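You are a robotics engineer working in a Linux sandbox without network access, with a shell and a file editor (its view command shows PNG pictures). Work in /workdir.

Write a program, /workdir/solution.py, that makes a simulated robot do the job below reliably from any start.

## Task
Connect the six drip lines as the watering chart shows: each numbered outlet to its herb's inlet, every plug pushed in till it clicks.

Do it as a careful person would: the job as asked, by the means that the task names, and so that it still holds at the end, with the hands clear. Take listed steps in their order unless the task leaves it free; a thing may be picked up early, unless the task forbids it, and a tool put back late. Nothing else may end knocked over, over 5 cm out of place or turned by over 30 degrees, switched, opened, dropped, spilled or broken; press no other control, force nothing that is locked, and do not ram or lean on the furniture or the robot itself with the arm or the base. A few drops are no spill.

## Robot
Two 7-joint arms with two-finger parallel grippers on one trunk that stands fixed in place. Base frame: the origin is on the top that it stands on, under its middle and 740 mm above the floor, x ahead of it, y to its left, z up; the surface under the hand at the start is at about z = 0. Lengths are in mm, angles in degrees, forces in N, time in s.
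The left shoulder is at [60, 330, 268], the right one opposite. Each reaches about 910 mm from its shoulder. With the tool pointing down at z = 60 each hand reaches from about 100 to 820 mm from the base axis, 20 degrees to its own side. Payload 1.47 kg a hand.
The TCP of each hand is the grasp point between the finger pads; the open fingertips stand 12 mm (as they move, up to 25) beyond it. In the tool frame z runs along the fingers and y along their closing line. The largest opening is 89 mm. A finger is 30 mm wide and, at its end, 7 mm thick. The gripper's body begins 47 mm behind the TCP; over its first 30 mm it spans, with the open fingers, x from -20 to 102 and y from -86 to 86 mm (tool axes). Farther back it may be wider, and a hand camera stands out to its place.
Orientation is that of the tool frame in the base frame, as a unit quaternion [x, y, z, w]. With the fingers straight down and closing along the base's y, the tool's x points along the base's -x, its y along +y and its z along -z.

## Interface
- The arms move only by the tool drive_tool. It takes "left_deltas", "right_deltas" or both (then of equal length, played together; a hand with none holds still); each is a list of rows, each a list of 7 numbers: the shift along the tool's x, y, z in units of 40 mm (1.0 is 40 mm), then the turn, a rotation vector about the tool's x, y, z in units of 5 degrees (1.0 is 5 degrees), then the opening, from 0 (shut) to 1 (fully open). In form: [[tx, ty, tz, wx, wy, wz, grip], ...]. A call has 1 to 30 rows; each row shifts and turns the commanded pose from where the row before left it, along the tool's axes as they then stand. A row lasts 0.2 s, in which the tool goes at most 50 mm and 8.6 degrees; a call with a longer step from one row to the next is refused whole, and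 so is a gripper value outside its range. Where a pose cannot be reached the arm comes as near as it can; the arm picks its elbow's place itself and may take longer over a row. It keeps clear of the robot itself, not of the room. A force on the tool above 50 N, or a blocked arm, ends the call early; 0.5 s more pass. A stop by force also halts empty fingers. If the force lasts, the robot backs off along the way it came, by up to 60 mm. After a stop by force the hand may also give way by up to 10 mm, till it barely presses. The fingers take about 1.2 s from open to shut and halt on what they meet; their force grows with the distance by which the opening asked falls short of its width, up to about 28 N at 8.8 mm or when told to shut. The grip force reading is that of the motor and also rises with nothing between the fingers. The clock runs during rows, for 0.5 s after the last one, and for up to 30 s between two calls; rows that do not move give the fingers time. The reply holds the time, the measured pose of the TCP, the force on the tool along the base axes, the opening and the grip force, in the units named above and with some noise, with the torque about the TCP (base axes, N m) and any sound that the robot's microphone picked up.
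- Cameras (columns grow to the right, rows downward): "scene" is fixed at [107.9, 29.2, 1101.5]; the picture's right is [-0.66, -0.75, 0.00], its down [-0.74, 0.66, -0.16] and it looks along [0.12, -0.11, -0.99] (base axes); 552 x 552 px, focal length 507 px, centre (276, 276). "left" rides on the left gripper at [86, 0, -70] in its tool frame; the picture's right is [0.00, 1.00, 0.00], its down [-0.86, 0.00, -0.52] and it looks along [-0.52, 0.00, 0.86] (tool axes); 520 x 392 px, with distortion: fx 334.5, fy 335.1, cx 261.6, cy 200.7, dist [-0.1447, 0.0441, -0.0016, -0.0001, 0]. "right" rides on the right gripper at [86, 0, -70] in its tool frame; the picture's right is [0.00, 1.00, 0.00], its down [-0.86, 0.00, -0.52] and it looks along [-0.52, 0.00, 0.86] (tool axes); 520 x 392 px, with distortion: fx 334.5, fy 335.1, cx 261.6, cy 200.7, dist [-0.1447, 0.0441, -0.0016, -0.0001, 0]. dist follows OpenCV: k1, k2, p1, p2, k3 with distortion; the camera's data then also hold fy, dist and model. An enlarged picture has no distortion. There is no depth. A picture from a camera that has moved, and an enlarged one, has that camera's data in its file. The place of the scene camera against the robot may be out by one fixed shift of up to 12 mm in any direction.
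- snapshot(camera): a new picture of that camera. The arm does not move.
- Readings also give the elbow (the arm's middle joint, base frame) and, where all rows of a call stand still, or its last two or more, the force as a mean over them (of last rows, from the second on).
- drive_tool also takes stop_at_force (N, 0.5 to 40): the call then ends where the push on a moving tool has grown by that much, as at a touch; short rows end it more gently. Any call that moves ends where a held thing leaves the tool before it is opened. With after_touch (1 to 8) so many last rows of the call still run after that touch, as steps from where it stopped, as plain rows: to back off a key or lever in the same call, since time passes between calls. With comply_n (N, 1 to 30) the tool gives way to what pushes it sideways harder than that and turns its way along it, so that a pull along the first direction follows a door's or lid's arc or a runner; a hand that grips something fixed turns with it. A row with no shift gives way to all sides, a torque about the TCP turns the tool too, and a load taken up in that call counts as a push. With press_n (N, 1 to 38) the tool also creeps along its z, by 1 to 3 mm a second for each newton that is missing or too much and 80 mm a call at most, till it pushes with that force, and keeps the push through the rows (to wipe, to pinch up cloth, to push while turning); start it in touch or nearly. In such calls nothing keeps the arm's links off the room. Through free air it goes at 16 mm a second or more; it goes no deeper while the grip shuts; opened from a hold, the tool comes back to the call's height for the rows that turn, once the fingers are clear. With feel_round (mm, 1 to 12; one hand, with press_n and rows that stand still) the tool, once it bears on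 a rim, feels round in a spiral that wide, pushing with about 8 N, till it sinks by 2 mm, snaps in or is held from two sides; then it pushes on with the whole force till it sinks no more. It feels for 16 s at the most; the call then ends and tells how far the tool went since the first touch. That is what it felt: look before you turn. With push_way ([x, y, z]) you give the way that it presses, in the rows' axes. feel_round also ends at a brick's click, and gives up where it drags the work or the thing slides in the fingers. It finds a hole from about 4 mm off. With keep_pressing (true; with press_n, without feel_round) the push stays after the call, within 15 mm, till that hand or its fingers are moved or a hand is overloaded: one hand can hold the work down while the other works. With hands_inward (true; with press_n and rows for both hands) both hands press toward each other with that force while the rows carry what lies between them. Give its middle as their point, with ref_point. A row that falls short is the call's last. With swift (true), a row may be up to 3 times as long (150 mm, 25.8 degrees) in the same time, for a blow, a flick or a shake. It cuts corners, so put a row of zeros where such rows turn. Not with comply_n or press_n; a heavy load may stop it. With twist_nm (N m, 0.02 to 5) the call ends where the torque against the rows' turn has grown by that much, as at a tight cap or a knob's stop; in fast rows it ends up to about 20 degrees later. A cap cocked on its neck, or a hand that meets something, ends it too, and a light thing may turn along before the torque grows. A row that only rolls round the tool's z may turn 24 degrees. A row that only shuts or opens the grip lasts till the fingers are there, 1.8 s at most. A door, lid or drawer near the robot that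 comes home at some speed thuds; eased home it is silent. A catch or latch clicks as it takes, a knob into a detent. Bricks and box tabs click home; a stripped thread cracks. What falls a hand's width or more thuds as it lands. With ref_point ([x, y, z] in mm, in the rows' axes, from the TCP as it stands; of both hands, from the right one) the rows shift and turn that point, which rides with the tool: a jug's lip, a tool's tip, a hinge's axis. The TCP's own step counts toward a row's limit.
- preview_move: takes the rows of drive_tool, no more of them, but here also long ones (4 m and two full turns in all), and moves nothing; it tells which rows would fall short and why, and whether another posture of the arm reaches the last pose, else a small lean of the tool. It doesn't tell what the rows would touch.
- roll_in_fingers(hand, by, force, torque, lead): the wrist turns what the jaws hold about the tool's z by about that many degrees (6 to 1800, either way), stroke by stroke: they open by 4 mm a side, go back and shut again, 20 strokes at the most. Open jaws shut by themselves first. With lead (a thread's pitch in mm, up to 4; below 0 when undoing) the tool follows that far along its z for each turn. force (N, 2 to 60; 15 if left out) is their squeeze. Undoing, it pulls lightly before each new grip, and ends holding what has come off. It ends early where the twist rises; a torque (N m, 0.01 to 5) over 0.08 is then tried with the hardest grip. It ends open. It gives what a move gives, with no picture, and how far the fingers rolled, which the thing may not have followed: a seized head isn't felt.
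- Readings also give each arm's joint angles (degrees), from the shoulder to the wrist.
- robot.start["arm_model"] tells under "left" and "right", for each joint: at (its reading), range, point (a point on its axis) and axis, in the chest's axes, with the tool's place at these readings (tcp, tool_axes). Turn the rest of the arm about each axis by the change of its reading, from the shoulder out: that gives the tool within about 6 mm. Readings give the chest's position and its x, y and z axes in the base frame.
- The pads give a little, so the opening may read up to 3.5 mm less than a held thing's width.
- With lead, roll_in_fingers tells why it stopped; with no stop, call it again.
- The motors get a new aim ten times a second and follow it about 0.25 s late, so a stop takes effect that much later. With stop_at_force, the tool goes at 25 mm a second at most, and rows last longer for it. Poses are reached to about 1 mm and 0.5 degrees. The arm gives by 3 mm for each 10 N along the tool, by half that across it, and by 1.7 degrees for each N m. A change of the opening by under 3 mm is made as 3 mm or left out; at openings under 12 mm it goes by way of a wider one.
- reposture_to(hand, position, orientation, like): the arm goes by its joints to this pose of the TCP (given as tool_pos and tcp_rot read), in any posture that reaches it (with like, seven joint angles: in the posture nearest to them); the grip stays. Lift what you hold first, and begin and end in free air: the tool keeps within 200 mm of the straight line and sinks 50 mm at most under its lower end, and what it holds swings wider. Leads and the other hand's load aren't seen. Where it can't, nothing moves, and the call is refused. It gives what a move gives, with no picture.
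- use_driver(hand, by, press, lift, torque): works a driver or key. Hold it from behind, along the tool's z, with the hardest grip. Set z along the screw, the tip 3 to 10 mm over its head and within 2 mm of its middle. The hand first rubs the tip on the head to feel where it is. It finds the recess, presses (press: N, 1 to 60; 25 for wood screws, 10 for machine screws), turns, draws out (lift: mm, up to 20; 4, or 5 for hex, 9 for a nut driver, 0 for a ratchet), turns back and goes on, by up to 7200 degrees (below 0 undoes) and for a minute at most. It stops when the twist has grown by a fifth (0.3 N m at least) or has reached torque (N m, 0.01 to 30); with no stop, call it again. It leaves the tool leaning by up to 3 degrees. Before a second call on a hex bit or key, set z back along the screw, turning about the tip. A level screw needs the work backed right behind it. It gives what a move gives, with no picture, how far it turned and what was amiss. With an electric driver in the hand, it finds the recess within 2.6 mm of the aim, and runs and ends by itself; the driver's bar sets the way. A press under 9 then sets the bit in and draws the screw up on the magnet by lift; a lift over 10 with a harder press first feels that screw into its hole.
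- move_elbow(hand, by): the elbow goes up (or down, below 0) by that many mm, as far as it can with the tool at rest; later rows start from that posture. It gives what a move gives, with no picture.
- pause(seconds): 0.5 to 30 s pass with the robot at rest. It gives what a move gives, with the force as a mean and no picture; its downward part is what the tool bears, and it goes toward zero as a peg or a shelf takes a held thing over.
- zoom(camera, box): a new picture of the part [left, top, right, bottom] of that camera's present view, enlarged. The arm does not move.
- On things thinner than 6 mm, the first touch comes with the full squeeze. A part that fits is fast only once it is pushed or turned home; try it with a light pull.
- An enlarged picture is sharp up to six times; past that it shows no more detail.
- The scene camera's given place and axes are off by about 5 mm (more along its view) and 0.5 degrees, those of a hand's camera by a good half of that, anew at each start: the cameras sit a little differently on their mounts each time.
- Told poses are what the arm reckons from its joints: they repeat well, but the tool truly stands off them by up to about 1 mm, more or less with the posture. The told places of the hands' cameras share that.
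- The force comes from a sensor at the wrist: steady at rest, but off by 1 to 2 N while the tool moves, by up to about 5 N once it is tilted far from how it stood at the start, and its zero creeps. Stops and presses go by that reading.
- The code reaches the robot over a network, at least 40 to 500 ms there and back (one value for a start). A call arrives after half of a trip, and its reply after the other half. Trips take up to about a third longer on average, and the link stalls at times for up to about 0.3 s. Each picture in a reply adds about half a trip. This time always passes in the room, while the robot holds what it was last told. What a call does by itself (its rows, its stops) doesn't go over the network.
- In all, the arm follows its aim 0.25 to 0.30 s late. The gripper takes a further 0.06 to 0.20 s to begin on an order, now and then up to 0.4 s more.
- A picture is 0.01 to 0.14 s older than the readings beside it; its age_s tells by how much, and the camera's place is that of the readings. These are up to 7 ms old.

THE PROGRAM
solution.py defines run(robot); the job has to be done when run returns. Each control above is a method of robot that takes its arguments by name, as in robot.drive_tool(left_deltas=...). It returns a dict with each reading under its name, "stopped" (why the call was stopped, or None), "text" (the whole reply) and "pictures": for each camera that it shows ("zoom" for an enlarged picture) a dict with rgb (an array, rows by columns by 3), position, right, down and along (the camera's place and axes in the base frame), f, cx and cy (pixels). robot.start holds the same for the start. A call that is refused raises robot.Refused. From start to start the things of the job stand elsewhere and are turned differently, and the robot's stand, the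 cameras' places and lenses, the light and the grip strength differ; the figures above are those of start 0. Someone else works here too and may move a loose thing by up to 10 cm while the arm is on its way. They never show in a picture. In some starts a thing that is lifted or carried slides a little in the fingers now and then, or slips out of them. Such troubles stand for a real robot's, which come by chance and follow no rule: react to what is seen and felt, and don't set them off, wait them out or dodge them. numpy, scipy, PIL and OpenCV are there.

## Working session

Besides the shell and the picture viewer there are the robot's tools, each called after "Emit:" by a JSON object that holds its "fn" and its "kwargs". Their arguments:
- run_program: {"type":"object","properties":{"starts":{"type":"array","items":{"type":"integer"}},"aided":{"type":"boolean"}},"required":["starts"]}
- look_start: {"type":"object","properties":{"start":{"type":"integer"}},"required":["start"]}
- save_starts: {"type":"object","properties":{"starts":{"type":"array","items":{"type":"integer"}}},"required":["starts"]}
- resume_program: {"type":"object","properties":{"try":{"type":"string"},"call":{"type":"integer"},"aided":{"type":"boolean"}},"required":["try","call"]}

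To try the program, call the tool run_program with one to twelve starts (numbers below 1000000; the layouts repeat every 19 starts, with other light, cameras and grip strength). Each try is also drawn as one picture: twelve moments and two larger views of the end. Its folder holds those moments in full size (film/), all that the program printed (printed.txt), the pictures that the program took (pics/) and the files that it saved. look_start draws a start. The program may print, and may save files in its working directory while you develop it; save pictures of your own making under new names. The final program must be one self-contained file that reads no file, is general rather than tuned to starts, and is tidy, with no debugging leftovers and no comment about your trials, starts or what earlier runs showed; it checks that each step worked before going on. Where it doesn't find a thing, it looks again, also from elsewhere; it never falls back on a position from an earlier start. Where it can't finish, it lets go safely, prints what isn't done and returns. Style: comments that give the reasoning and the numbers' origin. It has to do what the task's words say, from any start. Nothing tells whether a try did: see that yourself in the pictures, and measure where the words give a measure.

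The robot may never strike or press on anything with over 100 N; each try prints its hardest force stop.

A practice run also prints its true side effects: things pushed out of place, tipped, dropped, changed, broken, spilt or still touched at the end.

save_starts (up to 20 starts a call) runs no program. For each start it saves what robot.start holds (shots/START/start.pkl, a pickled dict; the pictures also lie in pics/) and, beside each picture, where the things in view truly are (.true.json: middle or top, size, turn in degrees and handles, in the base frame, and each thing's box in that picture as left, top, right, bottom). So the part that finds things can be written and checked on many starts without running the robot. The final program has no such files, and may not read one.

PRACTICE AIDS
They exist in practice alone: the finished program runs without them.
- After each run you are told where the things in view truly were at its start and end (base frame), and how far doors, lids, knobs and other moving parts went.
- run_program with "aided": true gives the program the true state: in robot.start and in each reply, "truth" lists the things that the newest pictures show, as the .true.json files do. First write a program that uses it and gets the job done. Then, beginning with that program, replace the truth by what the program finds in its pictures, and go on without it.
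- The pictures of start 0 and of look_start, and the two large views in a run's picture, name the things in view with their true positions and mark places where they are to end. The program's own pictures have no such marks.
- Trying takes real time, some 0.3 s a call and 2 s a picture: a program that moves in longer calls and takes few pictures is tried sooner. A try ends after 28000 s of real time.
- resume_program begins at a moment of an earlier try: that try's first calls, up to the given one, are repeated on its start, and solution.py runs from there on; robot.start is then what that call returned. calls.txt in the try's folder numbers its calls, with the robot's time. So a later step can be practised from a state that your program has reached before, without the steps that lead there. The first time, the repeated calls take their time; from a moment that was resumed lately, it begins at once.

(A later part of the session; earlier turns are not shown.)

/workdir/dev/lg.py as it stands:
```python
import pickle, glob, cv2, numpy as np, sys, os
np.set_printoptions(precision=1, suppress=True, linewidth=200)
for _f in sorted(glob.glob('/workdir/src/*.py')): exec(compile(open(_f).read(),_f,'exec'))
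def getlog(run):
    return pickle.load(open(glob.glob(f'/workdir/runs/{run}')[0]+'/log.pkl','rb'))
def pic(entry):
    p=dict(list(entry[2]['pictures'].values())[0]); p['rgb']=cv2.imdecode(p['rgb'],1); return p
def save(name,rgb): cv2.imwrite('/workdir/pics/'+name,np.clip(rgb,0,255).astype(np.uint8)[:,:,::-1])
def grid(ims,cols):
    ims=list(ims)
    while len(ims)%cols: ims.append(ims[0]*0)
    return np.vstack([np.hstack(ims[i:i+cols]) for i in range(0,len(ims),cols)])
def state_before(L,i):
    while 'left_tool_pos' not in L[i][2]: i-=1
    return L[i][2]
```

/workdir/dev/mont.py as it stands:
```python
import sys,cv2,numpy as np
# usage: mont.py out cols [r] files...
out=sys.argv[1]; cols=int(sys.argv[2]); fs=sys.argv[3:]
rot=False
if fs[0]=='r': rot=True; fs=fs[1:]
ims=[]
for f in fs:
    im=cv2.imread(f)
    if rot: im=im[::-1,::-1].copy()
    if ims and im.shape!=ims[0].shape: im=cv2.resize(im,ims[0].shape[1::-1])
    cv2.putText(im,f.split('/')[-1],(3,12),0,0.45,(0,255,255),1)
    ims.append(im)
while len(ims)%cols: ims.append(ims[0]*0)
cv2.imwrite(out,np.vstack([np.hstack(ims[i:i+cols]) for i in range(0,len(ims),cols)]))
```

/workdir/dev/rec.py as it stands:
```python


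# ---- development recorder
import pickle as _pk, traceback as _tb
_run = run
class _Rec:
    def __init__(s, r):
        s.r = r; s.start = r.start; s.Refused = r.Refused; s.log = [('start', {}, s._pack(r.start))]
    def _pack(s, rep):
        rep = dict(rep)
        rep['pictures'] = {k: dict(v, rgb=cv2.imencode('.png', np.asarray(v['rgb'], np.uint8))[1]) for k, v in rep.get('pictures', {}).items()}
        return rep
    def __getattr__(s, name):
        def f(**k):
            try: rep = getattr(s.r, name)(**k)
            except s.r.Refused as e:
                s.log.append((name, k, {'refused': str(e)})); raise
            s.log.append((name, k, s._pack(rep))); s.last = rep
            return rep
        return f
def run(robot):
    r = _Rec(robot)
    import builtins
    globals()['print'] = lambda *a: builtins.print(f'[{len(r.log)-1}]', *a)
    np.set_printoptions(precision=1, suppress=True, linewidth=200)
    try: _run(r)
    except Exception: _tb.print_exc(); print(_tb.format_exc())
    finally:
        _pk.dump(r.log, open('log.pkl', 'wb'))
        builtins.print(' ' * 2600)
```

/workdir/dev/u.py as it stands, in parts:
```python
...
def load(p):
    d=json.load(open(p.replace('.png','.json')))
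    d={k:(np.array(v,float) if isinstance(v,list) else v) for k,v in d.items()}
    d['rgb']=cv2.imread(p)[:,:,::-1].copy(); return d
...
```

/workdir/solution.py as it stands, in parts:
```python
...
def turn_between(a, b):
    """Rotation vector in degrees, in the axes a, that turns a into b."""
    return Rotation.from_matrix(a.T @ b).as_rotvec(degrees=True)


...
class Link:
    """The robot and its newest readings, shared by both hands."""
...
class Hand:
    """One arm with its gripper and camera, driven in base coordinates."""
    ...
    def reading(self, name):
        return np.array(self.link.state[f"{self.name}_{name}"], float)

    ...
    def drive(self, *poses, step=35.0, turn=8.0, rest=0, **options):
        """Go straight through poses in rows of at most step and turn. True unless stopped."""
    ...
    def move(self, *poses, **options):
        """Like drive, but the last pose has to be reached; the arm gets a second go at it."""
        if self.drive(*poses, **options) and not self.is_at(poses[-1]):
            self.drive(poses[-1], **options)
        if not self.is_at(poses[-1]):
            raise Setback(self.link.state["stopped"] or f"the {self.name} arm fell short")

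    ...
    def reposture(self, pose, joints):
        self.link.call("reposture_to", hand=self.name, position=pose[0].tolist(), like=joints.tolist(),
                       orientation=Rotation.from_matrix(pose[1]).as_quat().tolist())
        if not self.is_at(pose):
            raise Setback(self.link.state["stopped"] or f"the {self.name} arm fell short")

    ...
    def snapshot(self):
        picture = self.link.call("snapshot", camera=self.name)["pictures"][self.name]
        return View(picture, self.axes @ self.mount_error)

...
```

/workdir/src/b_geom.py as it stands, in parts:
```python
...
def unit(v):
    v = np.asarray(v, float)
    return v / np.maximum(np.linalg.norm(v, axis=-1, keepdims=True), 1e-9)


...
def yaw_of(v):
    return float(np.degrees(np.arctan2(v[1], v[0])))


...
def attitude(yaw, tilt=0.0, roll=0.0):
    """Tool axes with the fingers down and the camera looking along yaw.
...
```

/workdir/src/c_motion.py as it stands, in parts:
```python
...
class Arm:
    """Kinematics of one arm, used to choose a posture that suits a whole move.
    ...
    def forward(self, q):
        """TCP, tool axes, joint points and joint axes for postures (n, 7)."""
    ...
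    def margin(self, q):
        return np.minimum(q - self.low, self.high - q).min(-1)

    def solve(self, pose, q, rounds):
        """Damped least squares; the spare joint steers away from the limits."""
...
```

View /workdir/pics/a.png

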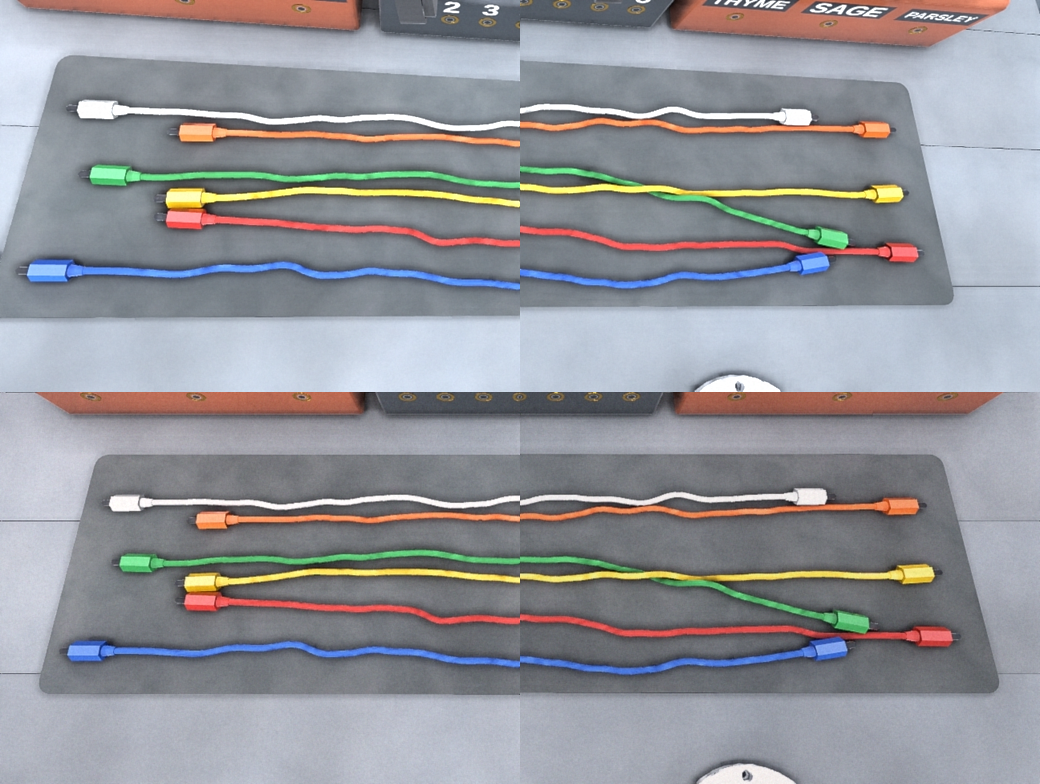

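View /workdir/pics/b.png

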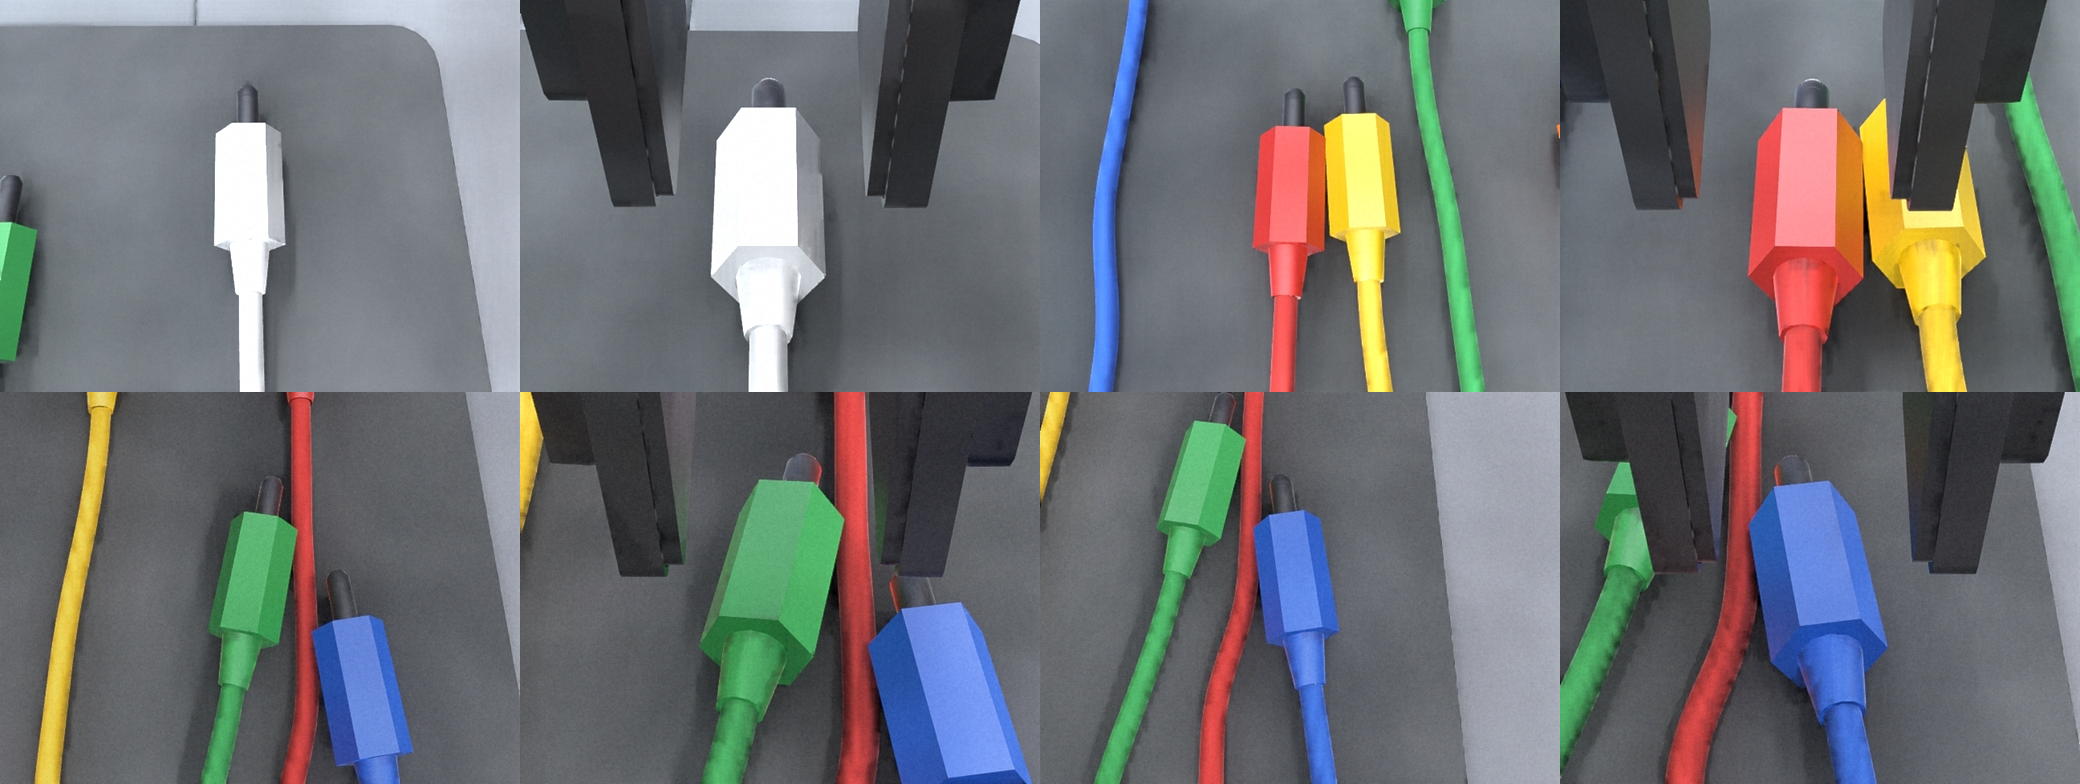

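```bash
cd /workdir && ls runs/005_start1 runs/005_start1/film runs/005_start1/pics runs/006_start1/pics runs/007_start1/pics runs/008_start1/pics; python3 - <<'E'
import pickle,numpy as np
np.set_printoptions(precision=1, suppress=True, linewidth=200)
for s in range(19):
    d=pickle.load(open(f'/workdir/shots/{s}/start.pkl','rb'))
    print(s,d['left_tool_pos'],d['right_tool_pos'],np.array(d['left_joint angles']))
print(np.array(d['arm_model']['left']['range']).T, np.array(d['arm_model']['right']['range']).T)
E
```

```text
runs/005_start1:
calls.txt
film
film.png
pics
printed.txt
snap00.pkl
snap01.pkl
snap02.pkl
snap03.pkl
snap04.pkl
snap05.pkl
solution.py

runs/005_start1/film:
00_0s.png
01_6s.png
02_13s.png
03_19s.png
04_26s.png
05_28s.png
06_28s.png
07_34s.png
08_41s.png
09_47s.png
10_49s.png
11_49s.png

runs/005_start1/pics:
000_left.json
000_left.png
000_right.json
000_right.png
000_scene.json
000_scene.png
006_right.json
006_right.png
009_right.json
009_right.png
014_scene.json
014_scene.png
026_zoom.json
026_zoom.png
030_zoom.json
030_zoom.png
031_scene.json
031_scene.png

runs/006_start1/pics:
033_scene.json
033_scene.png
035_zoom.json
035_zoom.png
037_zoom.json
037_zoom.png
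050_zoom.json
050_zoom.png
055_zoom.json
055_zoom.png
057_zoom.json
057_zoom.png
059_left.json
059_left.png

runs/007_start1/pics:
034_scene.json
034_scene.png
036_zoom.json
036_zoom.png
038_zoom.json
038_zoom.png
053_zoom.json
053_zoom.png
058_zoom.json
058_zoom.png
060_zoom.json
060_zoom.png
063_left.json
063_left.png

runs/008_start1/pics:
034_scene.json
034_scene.png
036_zoom.json
036_zoom.png
040_zoom.json
040_zoom.png
049_zoom.json
049_zoom.png
0 [500.2, 13.3, 304.2] [118.4, -726.5, 236.2] [  13.8   13.7   25.6   88.7   -6.2   78.8 -140. ]
1 [432.1, 165.1, 253.8] [421.0, -192.1, 277.4] [  39.1  -13.3  -14.   126.2   -3.5   66.8 -153.2]
2 [411.7, 340.3, 303.8] [388.1, -51.8, 307.0] [  60.   -39.9  -45.5  126.8  -27.3   84.2 -155. ]
3 [461.9, -33.0, 265.5] [114.6, -727.4, 321.4] [  30.1   13.    13.5   94.9   -3.1   72.4 -135.7]
4 [402.2, 229.1, 281.4] [514.6, -111.3, 236.8] [  81.1  -41.1  -49.2  129.3  -30.2   81.7 -135.1]
5 [389.7, 35.2, 336.7] [114.3, -726.8, 321.0] [  32.6   -7.3    8.7  107.     0.9   80.2 -139. ]
6 [355.7, 296.2, 337.8] [458.0, -65.5, 230.7] [  79.1  -57.9  -40.9  127.3  -34.4  100.8 -133. ]
7 [365.8, 283.5, 316.0] [460.5, -46.0, 251.1] [  78.5  -55.2  -43.2  129.7  -34.4   95.5 -133.4]
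8 [429.6, 172.1, 242.4] [418.7, -197.0, 281.8] [  38.6  -13.9  -14.3  128.7   -3.7   64.7 -153.7]
9 [454.2, 89.7, 269.2] [425.8, -275.8, 315.2] [  28.5   -2.9    2.8  113.4    0.2   69.5 -148.8]
10 [453.2, 92.9, 235.6] [174.9, -714.1, 316.3] [  27.8   -2.1    3.3  118.1    0.1   64.  -149. ]
11 [503.3, 434.5, 319.7] [462.3, -13.1, 270.3] [-56.   -6.3  40.4 107.1   4.2  77.7 163.3]
12 [355.5, 164.2, 319.0] [438.3, -148.7, 283.9] [  61.6  -30.8  -24.8  127.5  -12.5   81.1 -138.1]
13 [518.8, 384.4, 231.8] [500.0, -6.4, 234.8] [  92.   -46.1  -78.4  114.7  -45.6   80.9 -152.2]
14 [375.1, 112.2, 334.5] [420.9, -193.1, 241.8] [  60.7  -20.3  -21.5  118.2   -7.4   80.9 -138.4]
15 [480.4, 382.1, 283.7] [385.3, -72.1, 299.2] [-53.7 -14.5  42.  118.7  10.1  72.4 164.3]
16 [377.5, 104.8, 313.9] [415.7, -203.2, 246.0] [  44.4  -17.6   -7.8  120.6   -2.4   76.9 -142.4]
17 [373.3, 117.9, 340.7] [420.4, -193.1, 270.3] [  60.8  -21.3  -21.8  117.9   -7.8   82.  -138.6]
18 [497.1, 27.8, 327.5] [114.7, -726.7, 257.4] [  14.    11.4   23.6   87.5   -4.6   82.  -142.2]
[[-175. -116. -175.   -3. -175.  -95. -175.]
 [ 175.  118.  175.  181.  175.  178.  175.]] [[-175. -116. -175.   -3. -175.  -95. -175.]
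 [ 175.  118.  175.  181.  175.  178.  175.]]
```

```bash
cd /workdir && python3 dev/mont.py pics/a.png 3 runs/005_start1/pics/031_scene.png runs/005_start1/film/10_49s.png runs/007_start1/film/11*.png; python3 dev/mont.py pics/b.png 3 r runs/005_start1/pics/026_zoom.png runs/007_start1/pics/0{36,38,53,58,60}_zoom.png
```

```text
(no output)
```

View /workdir/pics/a.png

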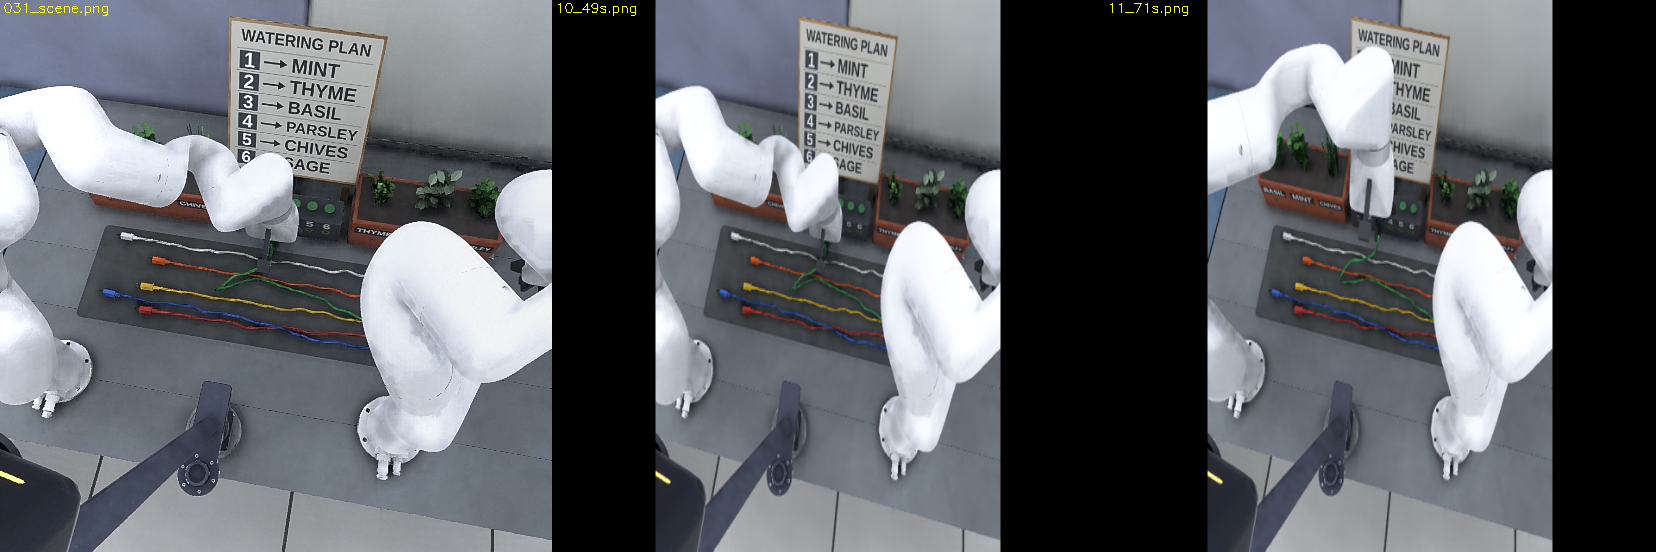

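View /workdir/pics/b.png

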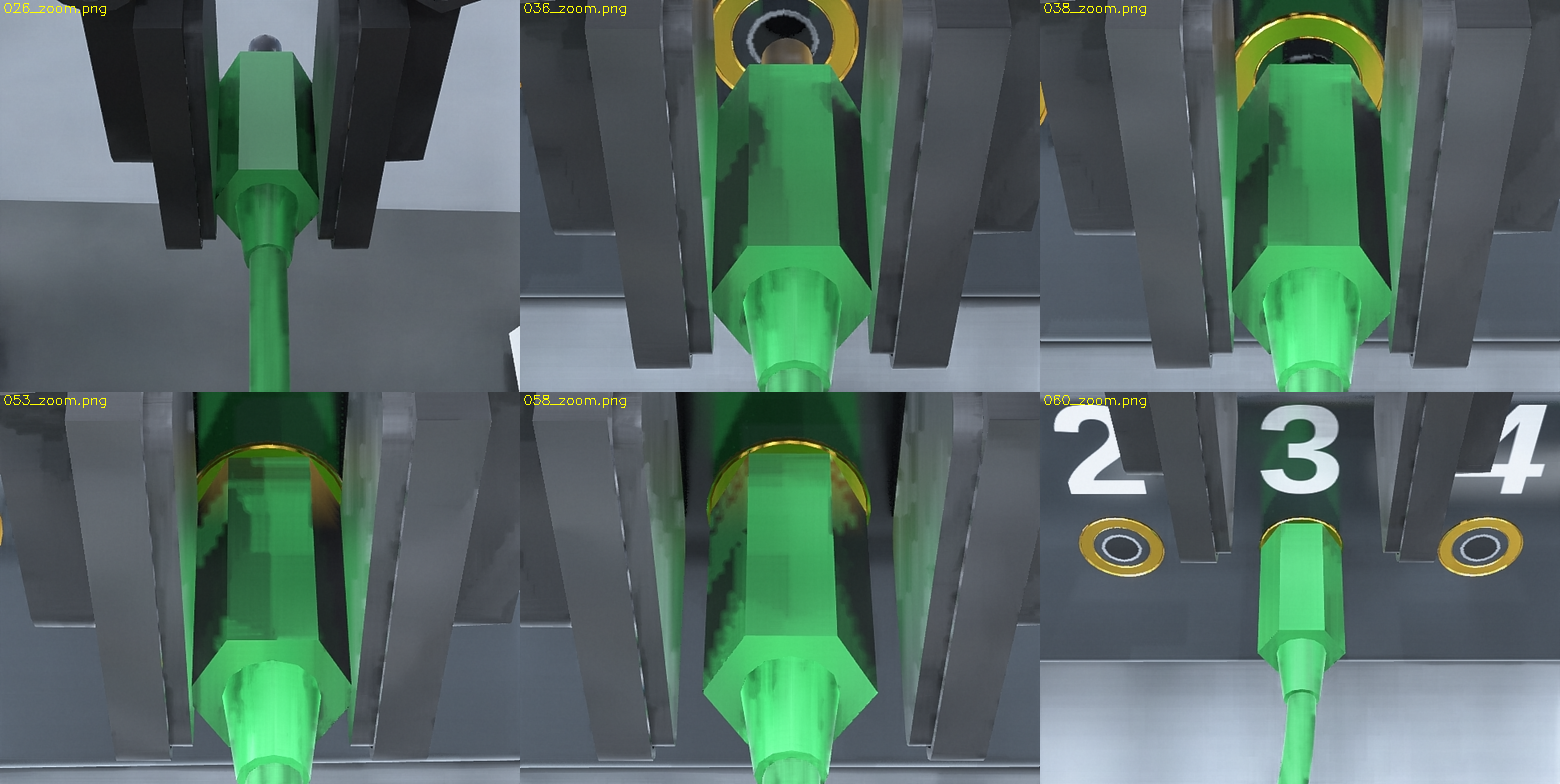

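```bash
cd /workdir && cat > /tmp/a.py <<'E'
exec(open('/workdir/dev/lg.py').read())
d=pickle.load(open('/workdir/shots/0/start.pkl','rb'))
A={n:Arm(d['arm_model'][n],np.array(d['chest position']),np.array(d['chest axes'])) for n in('left','right')}
for n,a in A.items():
    s=1 if n=='left' else -1
    for q in ([0,-45,0,135,0,0,0],[0,-45,0,135,0,90,0],[30,-45,0,135,0,90,0],[0,-45,0,135,0,90,90],[0,-45,0,135,160,0,0],[0,-45,0,135,160,-80,0],[0,-20,0,125,0,75,0],[0,-20,0,125,0,0,0],[0,-20,0,125,80,0,0],[0,-20,0,125,160,0,0],[0,-20,0,125,160,-75,0]):
        t,R,P,ax=a.forward(np.array([q],float)); print(n,q,t[0],'z',R[0][:,2],'yaw %.0f'%(yaw_of(R[0][:,1])-90),'elbow',P[0,3],'wrist',P[0,5])
L=getlog('009_start0')
for i,e in enumerate(L):
    if e[0]=='reposture_to':
        b=state_before(L,i-1); h=e[1]['hand']
        print(i,h,np.array(b[h+'_joint angles']),np.array(e[2].get(h+'_joint angles',[0])),'%.1f'%(e[2].get('time',0)-b['time']),e[2].get('stopped'))
print(L[5][2]['text'])
E
python3 /tmp/a.py; grep -l preview runs/*/calls.txt
```

```text
left [0, -45, 0, 135, 0, 0, 0] [479.1 330.1 665.6] z [ 1. -0.  0.] yaw -180 elbow [-110.2  330.1  512.1] wrist [232.3 330.1 589.7]
left [0, -45, 0, 135, 0, 90, 0] [308.3 330.1 342.9] z [ 0. -0. -1.] yaw -180 elbow [-110.2  330.1  512.1] wrist [232.3 330.1 589.7]
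left [30, -45, 0, 135, 0, 90, 0] [275.  205.9 342.9] z [ 0. -0. -1.] yaw -210 elbow [-87.5 415.2 512.1] wrist [209.2 243.8 589.7]
left [0, -45, 0, 135, 0, 90, 90] [308.3 330.  342.9] z [ 0. -0. -1.] yaw -90 elbow [-110.2  330.1  512.1] wrist [232.3 330.1 589.7]
left [0, -45, 0, 135, 160, 0, 0] [479.1 356.  518.3] z [ 1. -0.  0.] yaw 0 elbow [-110.2  330.1  512.1] wrist [232.3 330.1 589.7]
left [0, -45, 0, 135, 160, -80, 0] [200.4 417.7 348.9] z [ 0.2  0.3 -0.9] yaw -0 elbow [-110.2  330.1  512.1] wrist [232.3 330.1 589.7]
left [0, -20, 0, 125, 0, 75, 0] [435.8 330.1 300.6] z [ 0. -0. -1.] yaw -180 elbow [  8.9 330.1 561.2] wrist [359.9 330.1 547.4]
left [0, -20, 0, 125, 0, 0, 0] [617.9 330.1 556.9] z [ 1.  -0.  -0.3] yaw -180 elbow [  8.9 330.1 561.2] wrist [359.9 330.1 547.4]
left [0, -20, 0, 125, 80, 0, 0] [601.7 404.8 496.2] z [ 1.  -0.  -0.3] yaw -124 elbow [  8.9 330.1 561.2] wrist [359.9 330.1 547.4]
left [0, -20, 0, 125, 160, 0, 0] [579.8 356.  414.6] z [ 1.  -0.  -0.3] yaw -5 elbow [  8.9 330.1 561.2] wrist [359.9 330.1 547.4]
left [0, -20, 0, 125, 160, -75, 0] [288.  418.3 315.6] z [ 0.   0.3 -0.9] yaw -5 elbow [  8.9 330.1 561.2] wrist [359.9 330.1 547.4]
right [0, -45, 0, 135, 0, 0, 0] [ 479.2 -329.9  665.6] z [ 1.  0. -0.] yaw -180 elbow [-110.1 -329.9  512.2] wrist [ 232.4 -329.9  589.7]
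right [0, -45, 0, 135, 0, 90, 0] [ 308.2 -329.9  342.9] z [-0.  0. -1.] yaw -180 elbow [-110.1 -329.9  512.2] wrist [ 232.4 -329.9  589.7]
right [30, -45, 0, 135, 0, 90, 0] [ 275.  -205.7  342.9] z [-0. -0. -1.] yaw -150 elbow [ -87.4 -414.9  512.2] wrist [ 209.2 -243.6  589.7]
right [0, -45, 0, 135, 0, 90, 90] [ 308.3 -329.9  342.9] z [-0.  0. -1.] yaw 90 elbow [-110.1 -329.9  512.2] wrist [ 232.4 -329.9  589.7]
right [0, -45, 0, 135, 160, 0, 0] [ 479.2 -355.8  518.4] z [1. 0. 0.] yaw 0 elbow [-110.1 -329.9  512.2] wrist [ 232.4 -329.9  589.7]
right [0, -45, 0, 135, 160, -80, 0] [ 200.5 -417.5  348.9] z [ 0.2 -0.3 -0.9] yaw -0 elbow [-110.1 -329.9  512.2] wrist [ 232.4 -329.9  589.7]
right [0, -20, 0, 125, 0, 75, 0] [ 435.8 -329.9  300.5] z [-0.  0. -1.] yaw -180 elbow [   9.  -329.9  561.2] wrist [ 359.9 -329.9  547.4]
right [0, -20, 0, 125, 0, 0, 0] [ 618.  -329.9  556.8] z [ 1.   0.  -0.3] yaw -180 elbow [   9.  -329.9  561.2] wrist [ 359.9 -329.9  547.4]
right [0, -20, 0, 125, 80, 0, 0] [ 601.8 -404.6  496.2] z [ 1.   0.  -0.3] yaw -236 elbow [   9.  -329.9  561.2] wrist [ 359.9 -329.9  547.4]
right [0, -20, 0, 125, 160, 0, 0] [ 579.9 -355.8  414.6] z [ 1.   0.  -0.3] yaw 5 elbow [   9.  -329.9  561.2] wrist [ 359.9 -329.9  547.4]
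right [0, -20, 0, 125, 160, -75, 0] [ 288.1 -418.1  315.6] z [ 0.  -0.3 -0.9] yaw 5 elbow [   9.  -329.9  561.2] wrist [ 359.9 -329.9  547.4]
5 right [-78.8 -15.2  -2.4 114.3  -0.6  80.9  99.1] [ -22.8  -41.2  -20.4  131.   -13.2   88.3 -128.1] 5.2 None
6 left [  16.4  -12.7   28.4  110.2    5.9   80.9 -136.6] [  50.   -15.1    4.   142.7  -25.4   41.8 -108.2] 1.6 None
8 left [  50.   -15.1    4.   142.7  -25.4   41.8 -108.2] [  56.8  -40.8  -19.2  160.4  -37.2   47.3 -116.9] 1.6 None
10 left [  56.8  -40.8  -19.2  160.4  -37.2   47.3 -116.9] [ -45.9  -33.3   34.2  146.3 -146.5  -44.6  -33.6] 3.0 None
12 left [ -45.9  -33.3   34.2  146.3 -146.5  -44.6  -33.6] [ -48.2  -18.1   10.7  140.5 -155.2  -42.3  -53.6] 1.5 None
15 left [ -48.2  -18.1   10.7  140.5 -155.2  -42.3  -53.6] [ -23.1   -5.9   30.4  133.6 -119.9  -37.7  -64.8] 2.3 stopped (left hand): the force on the tool passed its limit at 103 N (the readings are from after the stop); the commanded pose is now the measured one
16 left [ -23.1   -5.9   30.4  133.6 -119.9  -37.7  -64.8] [  46.7   -0.9    9.4   81.5   14.5   97.6 -122.8] 3.5 None
21 left [  46.6   -0.8    9.5   81.6   14.5   97.6 -122.8] [ -8.5 -37.2  24.2 143.1  11.8  72.6 -82.4] 3.1 None
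27 left [  0.9 -45.6  26.3 148.6  16.3  75.3 -74.4] [ 15.5 -44.7  23.3 147.2  14.   77.1 -61. ] 1.2 None
33 left [ 12.8 -31.1  28.7 139.7  12.9  70.6 -56.7] [  -0.2  -48.9  -32.9  129.8  -24.    93.7 -114.9] 2.0 None
34 right [ -22.8  -41.1  -20.4  131.   -13.2   88.3 -128.1] [  16.1  -36.    27.7  157.8    2.    38.2 -140. ] 1.8 None
36 right [  16.1  -36.    27.7  157.8    2.    38.2 -140. ] [ -42.3  -34.4   40.3  144.5 -146.9  -44.4  -23. ] 3.8 None
38 right [ -42.3  -34.4   40.3  144.5 -146.9  -44.4  -23. ] [ -45.2  -22.6   15.1  143.4 -154.5  -41.8  -46.8] 1.6 None
40 right [ -45.2  -22.6   15.1  143.4 -154.5  -41.8  -46.8] [ -50.2   -4.6   -1.2  128.6 -155.4  -44.5  -67.4] 2.1 None
43 right [ -50.2   -4.6   -1.2  128.6 -155.4  -44.5  -67.4] [ -31.8  -57.8   35.6  125.7 -147.6  -64.5   -2.7] 2.3 None
46 right [ -31.8  -57.8   35.6  125.7 -147.6  -64.5   -2.7] [  70.7  -30.6  -22.2  103.6   -2.7  112.  -128.9] 4.8 None
51 right [  70.6  -30.9  -22.3  103.8   -2.7  112.  -129. ] [-109.8  -37.1   45.8  135.  -153.9  -71.4   12.1] 4.9 None
57 right [-103.9  -38.5   54.8  132.  -149.6  -72.3   25.3] [-105.5  -42.7   39.   140.6 -154.2  -73.5    8.7] 1.1 None
63 right [ -92.7  -35.4   51.7  133.1 -153.4  -70.4   35.1] [ -22.8  -40.9  -20.4  130.9  -13.2   88.5 -128.2] 5.3 None
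time: 8.4
left_tool_pos: [340.1, 13.4, 339.7]
left_tcp_rot: [-0.001, 1.0, 0.001, 0.001]
left_ft_force: [0.0, -0.1, 0.0]
left_wrist_torque: [0.02, 0.0, 0.0]
left_opening: 88.8
left_grip_force: 0.1
left_joint angles: [16.4, -12.7, 28.4, 110.2, 5.9, 80.9, -136.6]
left_elbow: [34.9, 311.0, 563.8]
right_tool_pos: [230.0, -559.7, 340.0]
right_tcp_rot: [0.706, 0.708, 0.001, 0.001]
right_ft_force: [-0.2, 0.2, -0.1]
right_wrist_torque: [-0.04, -0.03, 0.0]
right_opening: 88.8
right_grip_force: 0.0
right_joint angles: [-22.8, -41.2, -20.4, 131.0, -13.2, 88.3, -128.1]
right_elbow: [-91.0, -286.1, 520.9]
chest position: [-0.1, 0.1, 267.9]
chest axes: [[1.0, 0.0, 0.0], [0.0, 1.0, 0.0], [0.0, 0.0, 1.0]]
```

```bash
cd /workdir && cat > /tmp/a.py <<'E'
exec(open('/workdir/dev/lg.py').read())
import json,time
d=pickle.load(open('/workdir/shots/0/start.pkl','rb'))
a=Arm(d['arm_model']['left'],np.array(d['chest position']),np.array(d['chest axes']))
def dev(q0,q1):
    q=np.linspace(q0,q1,30).astype(float); t=a.forward(q)[0]; u=unit(t[-1]-t[0]); r=t-t[0]; r-=np.outer(r@u,u)
    return np.linalg.norm(r,axis=1).max(), min(t[0,2],t[-1,2])-t[:,2].min(), t.max(0), t.min(0)
print(dev([0,-45,0,135,0,90,0],[0,-45,0,135,-80,0,0]))
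print(dev([-30,-45,30,135,-150,-70,0],[0,-45,0,135,-80,0,0]))
t,R,_,_=a.forward(np.array([[-30,-45,30,135,-150,-70,0.]])); print(t,R[0].round(2).tolist())
print(a.forward(np.array([[ -23.1,-5.9,30.4,133.6,-119.9,-37.7,-64.8]]))[:3])
# insertion feasibility
def best(pose,mode):
    rng=np.random.default_rng(0); n=300
    q=np.c_[rng.uniform(-120,120,n),rng.uniform(-60,60,n),rng.uniform(-100,100,n),rng.uniform(60,170,n),rng.uniform(-40,40,n)+(0,140,-140)[mode],rng.uniform(20,70,n)*(1,-1,-1)[mode],rng.uniform(-175,175,n)]
    q,ok=a.solve(pose,q,25); ok&=(a.margin(q)>3)&(a.forward(q)[2][:,3,2]>330)&(np.sign(q[:,5])==(1,-1,-1)[mode])
    if mode: ok&=np.sign(q[:,4])==(0,1,-1)[mode]
    else: ok&=q[:,6]<0
    return q[ok][np.argmax(a.margin(q[ok]))] if ok.any() else None
for y in (-250,-150,0,150,250,300,330,360,400,450,500,550):
    print(y,[best((np.array([420,y,61.]),attitude(0,3)),m) for m in (0,1,2)])
E
python3 /tmp/a.py
```

```text
(np.float64(132.29398296862155), np.float64(0.0), array([490.4, 412.3, 603.5]), array([308.3, 255.3, 342.9]))
(np.float64(104.67033257088923), np.float64(0.0), array([479.1, 255.3, 602.9]), array([270.6, 130.8, 301.7]))
[[270.6 206.9 301.7]] [[-0.94, -0.17, 0.3], [-0.21, 0.97, -0.1], [-0.27, -0.16, -0.95]]
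(array([[427.7, 101.3, 227.4]]), array([[[-0.8,  0.5,  0.4],
        [ 0.3,  0.8, -0.5],
        [-0.6, -0.3, -0.8]]]), array([[[ 59.9, 330.1, 267.9],
        [ 59.9, 330.1, 267.9],
        [ 32.2, 318.2, 559.4],
        [ 84. , 311.5, 564. ],
        [398.8, 279.9, 411.6],
        [398.8, 279.9, 411.6],
        [373.1, 182.4, 340.9]]]))
-250 [array([  46.3,   54.2,   20.9,   66.6,  -22.2,   61.4, -110.5]), None, None]
-150 [array([  17.6,   45.5,   45.6,   95. ,  -41.4,   55.4, -101.3]), None, None]
0 [array([-25.5,  54. ,  77.2, 120.9, -65.7,  62.7, -94.1]), array([ 16.8,  49.2,  45.4,  88.2, 137.8, -58.5,  74.5]), array([  72.5,   50.7,  -49.2,   88.1, -138.7,  -58.1,   13. ])]
150 [array([ -58.7,   72.2,   92. ,  138. ,  -79.5,   77.5, -101.2]), array([-14.9,  39.1,  59. , 115.1, 132.7, -50.4,  70.4]), array([  72.8,   42. ,  -63.7,  115.4, -131.1,  -51.2,  -17.1])]
250 [array([ 101.1,  -75.7,  -85.6,  144.8,  -80.8,   79.6, -114.1]), array([-37.3,  37.2,  67.2, 124.4, 129.9, -48.5,  61.4]), array([  65.1,   39.4,  -69.9,  124.6, -128.3,  -49.4,  -36.9])]
300 [array([  91.1,  -70. ,  -86. ,  146.5,  -78. ,   74. , -122.8]), array([-48. ,  38. ,  70.3, 126.6, 128.2, -48.8,  55.5]), array([-122.1,  -37.8,  109.7,  126.5, -128.8,  -48.4,  -45.1])]
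330 [array([  86.8,  -78.6,  -84.8,  146.5,  -81.8,   81.6, -126.5]), array([-53.9,  39. ,  71.8, 127.1, 127. , -49.3,  51.7]), array([-126.7,  -38. ,  109.3,  126.9, -128.2,  -48.6,  -50.7])]
360 [array([  81.7,  -75.4,  -85.4,  146.3,  -80.3,   78.4, -131.9]), array([-57.9,  37.8,  70.2, 126.5, 128.8, -48.3,  45.1]), array([  49.1,   39.7,  -72.2,  126.9, -126. ,  -50.1,  -57.3])]
400 [array([  76.1,  -73. ,  -86.1,  145.3,  -79. ,   76. , -138.9]), array([ 115.8,  -39.8, -109.1,  125.3,  127.5,  -49.7,   39.3]), array([  40.3,   38.3,  -69.1,  125.2, -128.2,  -49.2,  -61.4])]
450 [array([-108.9,   76.7,   93.8,  142.6,  -80.6,   79.2, -146.4]), array([-68.4,  39.4,  67. , 121.6, 130.3, -49.3,  28.2]), array([  32.3,   42.7,  -70.4,  122.6, -124.4,  -53. ,  -71.1])]
500 [array([  67.4,  -78.1,  -86.8,  138.8,  -81.1,   80.5, -153.9]), array([-73.3,  43. ,  66.2, 116.9, 128.9, -52. ,  20.7]), array([  16.7,   38.2,  -59.1,  116.2, -133.2,  -49.7,  -69.1])]
550 [array([-114.9,   77.9,   92.1,  134. ,  -80.8,   80.2, -161.2]), array([-74.4,  44.2,  61.1, 109.9, 131.9, -52.9,   9.8]), array([   7. ,   41.7,  -56.9,  109.8, -132.5,  -52.6,  -73.8])]
```

```bash
cd /workdir && cat > /tmp/a.py <<'E'
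exec(open('/workdir/dev/lg.py').read())
import json,time
d=pickle.load(open('/workdir/shots/0/start.pkl','rb'))
a=Arm(d['arm_model']['left'],np.array(d['chest position']),np.array(d['chest axes']))
def sols(pose):
    rng=np.random.default_rng(0); n=600
    q=np.c_[rng.uniform(-120,120,n),rng.uniform(-80,60,n),rng.uniform(-100,100,n),rng.uniform(120,175,n),rng.uniform(-80,80,n),rng.uniform(20,90,n),rng.uniform(-175,175,n)]
    q,ok=a.solve(pose,q,25); e=a.forward(q)[2][:,3]; ok&=(a.margin(q)>0)&(e[:,2]>270)&(q[:,5]>0)
    q=q[ok];e=e[ok]
    for s in (1,-1):
        for lo in (270,400):
            m=(q[:,4]*s>0)&(e[:,2]>lo)
            if m.any(): i=np.argmax(a.margin(q[m])); print('   ',q[m][i],e[m][i])
for x in (190,205,220,240,260):
    print(x); sols((np.array([x,330,28.]),attitude(90,3)))
for s in range(19):
    t=json.load(open(glob.glob(f'/workdir/shots/{s}/pics/*scene*.true.json')[0]))
    t=t if isinstance(t,list) else t['things']
    P=[(x['name'][:-5],np.array(x['centre'])) for x in t if x['name'].endswith('plug')]
    print(s,[(n,p[:2].astype(int).tolist(),int(np.hypot(p[0]-60,abs(p[1])-8-330))) for n,p in P if np.hypot(p[0]-60,abs(p[1])-338)<215])
E
python3 /tmp/a.py
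```

```text
190
205
220
240
    [ 138.2   89.4  -92.   180.    85.8   87.4 -131.7] [-123.7   95.8  272.7]
    [-129.9   89.    94.6  180.   -87.3   91.3  -40. ] [-88.1 588.2 277.1]
    [ 45.2 -64.7 -74.2 180.7 -76.8  66.7 -43.1] [-86.8 549.2 405.9]
260
    [ 130.3   81.7  -93.7  175.7   83.5   79.9 -135. ] [-87.6  75.6 313.5]
    [ 132.9   64.1  -99.8  176.4   76.    62.7 -132.2] [-78.8 104.7 404.1]
    [-122.4   89.9   93.6  175.6  -88.2   92.5  -36.9] [-52.9 605.5 271.9]
    [ 53.5 -63.3 -77.6 176.2 -77.9  66.5 -39.7] [-51.7 567.  409.4]
0 [('blue', [212, 199], 205), ('blue', [213, -414], 170), ('green', [236, -437], 201)]
1 [('red', [213, 195], 209), ('red', [236, -418], 193), ('blue', [237, 281], 185), ('blue', [217, -332], 157), ('green', [255, -313], 196)]
2 [('red', [207, 294], 153), ('red', [203, -320], 144), ('blue', [221, 376], 165), ('blue', [221, -238], 189), ('yellow', [265, 307], 207), ('yellow', [264, -307], 206)]
3 [('blue', [207, -412], 164)]
4 [('red', [205, 247], 171), ('red', [227, -366], 169), ('blue', [223, 330], 163), ('blue', [239, -284], 186), ('yellow', [265, 306], 207), ('yellow', [271, -309], 212)]
5 [('blue', [243, -430], 204)]
6 [('red', [205, 312], 147), ('red', [205, -302], 149), ('blue', [236, 399], 186), ('blue', [220, -215], 201), ('yellow', [254, -319], 194)]
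7 [('red', [203, 327], 143), ('red', [206, -287], 154), ('blue', [215, 399], 166), ('blue', [222, -215], 203), ('yellow', [260, 311], 201), ('yellow', [260, -303], 203)]
8 [('red', [206, 200], 200), ('red', [219, -414], 176), ('blue', [240, 282], 188), ('blue', [246, -333], 186)]
9 [('red', [215, -460], 197), ('blue', [218, 231], 190), ('blue', [231, -383], 176)]
10 [('red', [203, -449], 181), ('blue', [224, 239], 191), ('blue', [237, -375], 180)]
11 [('red', [205, 312], 147), ('blue', [223, 390], 171), ('yellow', [262, 306], 204)]
12 [('red', [197, 198], 195), ('red', [232, -415], 188), ('blue', [210, 300], 154), ('yellow', [271, -376], 214)]
13 [('red', [205, 312], 147), ('red', [205, -302], 149), ('blue', [266, 396], 214)]
14 [('red', [205, 214], 190), ('red', [219, -401], 171), ('blue', [242, 296], 186), ('blue', [225, -318], 166)]
15 [('red', [204, 331], 144), ('blue', [238, 382], 183), ('yellow', [270, 294], 214)]
16 [('red', [201, 200], 197), ('red', [204, -414], 162), ('blue', [221, 283], 170), ('blue', [235, -332], 175), ('green', [192, -290], 140)]
17 [('red', [203, 254], 165), ('red', [204, -360], 145), ('blue', [238, 284], 186), ('blue', [239, -330], 179)]
18 [('blue', [240, -424], 199)]
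```

```bash
cd /workdir && cat > dev/ex6.py <<'E'
def run(robot):
    link=Link(robot); H={n:Hand(link,n) for n in ('left','right')}
    def P(x,y,z,yaw=0,tilt=0): return (np.array([x,y,z],float),attitude(yaw,tilt))
    def prev(h,*poses):
        way=[h.pose,*poses]
        rows=[[*((q - p) @ a / 40).tolist(), *(turn_between(a, b) / 5).tolist(), h.asked/88.8] for (p, a), (q, b) in zip(way, way[1:])]
        r=robot.preview_move(**{h.name+'_deltas':rows}); print('preview',poses[-1][0],{k:v for k,v in r.items() if k not in('truth','pictures')})
    def go(h,*p,**k):
        t=link.state['time']; ok=h.drive(*p,**k); print(h.name,p[-1][0],'->',h.position,h.joints,'elbow',h.reading('elbow'),'dt %.1f'%(link.state['time']-t),h.force,link.state['stopped']); return ok
    def hop(h,q):
        q=np.array(q,float); t,R,_,_=h.arm.forward(q[None]); t0=link.state['time']
        h.reposture((t[0],R[0]),q); print('hop',q,h.joints,'dt %.1f'%(link.state['time']-t0))
    for h in H.values():
        p=h.position; h.asked=22
        h.move((np.array([min(p[0],340),p[1],340]),h.axes))
    r,l=H['right'],H['left']
    go(r,P(300,-330,330,-90),P(230,-560,330,-90))
    go(l,P(300,300,200,90))
    for y in (330,380,430,480,550):
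        prev(l,P(300,y-130,28,90,3),P(300,y-130,85,90,3),P(320,y,85,0,3),P(420,y,61,0,3))
    prev(l,P(205,330,28,90,3))
    for y in (330,430,550):
        go(l,P(300,y-100,120,90,3)); go(l,P(320,y,120,0,3))
    go(l,P(300,330,200,90)); go(l,P(308,330,343,90))
    hop(l,[0,-45,0,135,-80,0,0]); hop(l,[-30,-45,30,135,-150,-70,0])
    go(l,P(300,330,200,90)); go(l,P(205,330,114,90)); go(l,P(205,330,60,90)); go(l,P(320,60,100,0,3))
    for y in (50,-50,-100,-150): prev(l,P(320,y,85,0,3),P(420,y,61,0,3))
    go(l,P(290,250,300,0))
    hop(l,[0,-45,0,135,-80,0,0]); hop(l,[0,-45,0,135,0,90,-90])
    tr=robot.snapshot(camera='scene')['truth']
    yc=np.mean([t['centre'][1] for t in tr if 'line' in t['name']]); print('yc',yc)
    for rel in (190,290,390):
        for z,x in ((61,421),(150,470),(200,470),(240,480)):
            go(l,P(340,yc+rel,max(z,100),0,3),P(385,yc+rel,z,0,3)); go(l,P(x,yc+rel,z,0,3),stop_at_force=4,step=5)
            if z in (61,150): robot.snapshot(camera='scene')
            go(l,P(385,yc+rel,z,0,3),P(340,yc+rel,max(z,100),0,3))
E
cat src/*.py dev/ex6.py dev/rec.py > solution.py
```

```text
(no output)
```

Emit:
{"fn": "run_program", "kwargs": {"starts": [1], "aided": true}}

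```text
start 1: the program ran to its end; ended at 140 s after 76 calls; force stops 0; side effects: none; picture: runs/010_start1/film.png
truly, at the start (base frame, mm): red drip line middle [224.0, -111.0, 5.0]; red plug middle [213.0, 195.0, 9.0], turned -105.0 degrees; red plug middle [236.0, -418.0, 9.0], turned -56.0 degrees; blue drip line middle [224.0, -26.0, 6.0]; blue plug middle [237.0, 281.0, 9.0], turned -126.0 degrees; blue plug middle [217.0, -332.0, 9.0], turned -143.0 degrees; yellow drip line middle [267.0, -101.0, 5.0]; yellow plug middle [265.0, 206.0, 9.0], turned -41.0 degrees; yellow plug middle [270.0, -408.0, 9.0], turned -125.0 degrees; green drip line middle [303.0, -13.0, 5.0]; green plug middle [307.0, 293.0, 9.0], turned -55.0 degrees; green plug middle [255.0, -313.0, 9.0], turned -112.0 degrees; orange drip line middle [324.0, -109.0, 5.0]; orange plug middle [328.0, 198.0, 9.0], turned -42.0 degrees; orange plug middle [317.0, -416.0, 9.0], turned -97.0 degrees; white drip line middle [370.0, -26.0, 5.0]
truly, at the end (base frame, mm): red drip line middle [224.0, -111.0, 5.0]; red plug middle [213.0, 195.0, 9.0], turned -105.0 degrees; red plug middle [236.0, -418.0, 9.0], turned -56.0 degrees; blue drip line middle [224.0, -26.0, 6.0]; blue plug middle [237.0, 281.0, 9.0], turned -126.0 degrees; blue plug middle [217.0, -332.0, 9.0], turned -143.0 degrees; yellow drip line middle [267.0, -101.0, 5.0]; yellow plug middle [265.0, 206.0, 9.0], turned -41.0 degrees; yellow plug middle [270.0, -408.0, 9.0], turned -125.0 degrees; green drip line middle [303.0, -13.0, 5.0]; green plug middle [307.0, 293.0, 9.0], turned -55.0 degrees; green plug middle [255.0, -313.0, 9.0], turned -112.0 degrees; orange drip line middle [324.0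, -109.0, 5.0]; orange plug middle [328.0, 198.0, 9.0], turned -42.0 degrees; orange plug middle [317.0, -416.0, 9.0], turned -97.0 degrees; white drip line middle [370.0, -26.0, 5.0]
```

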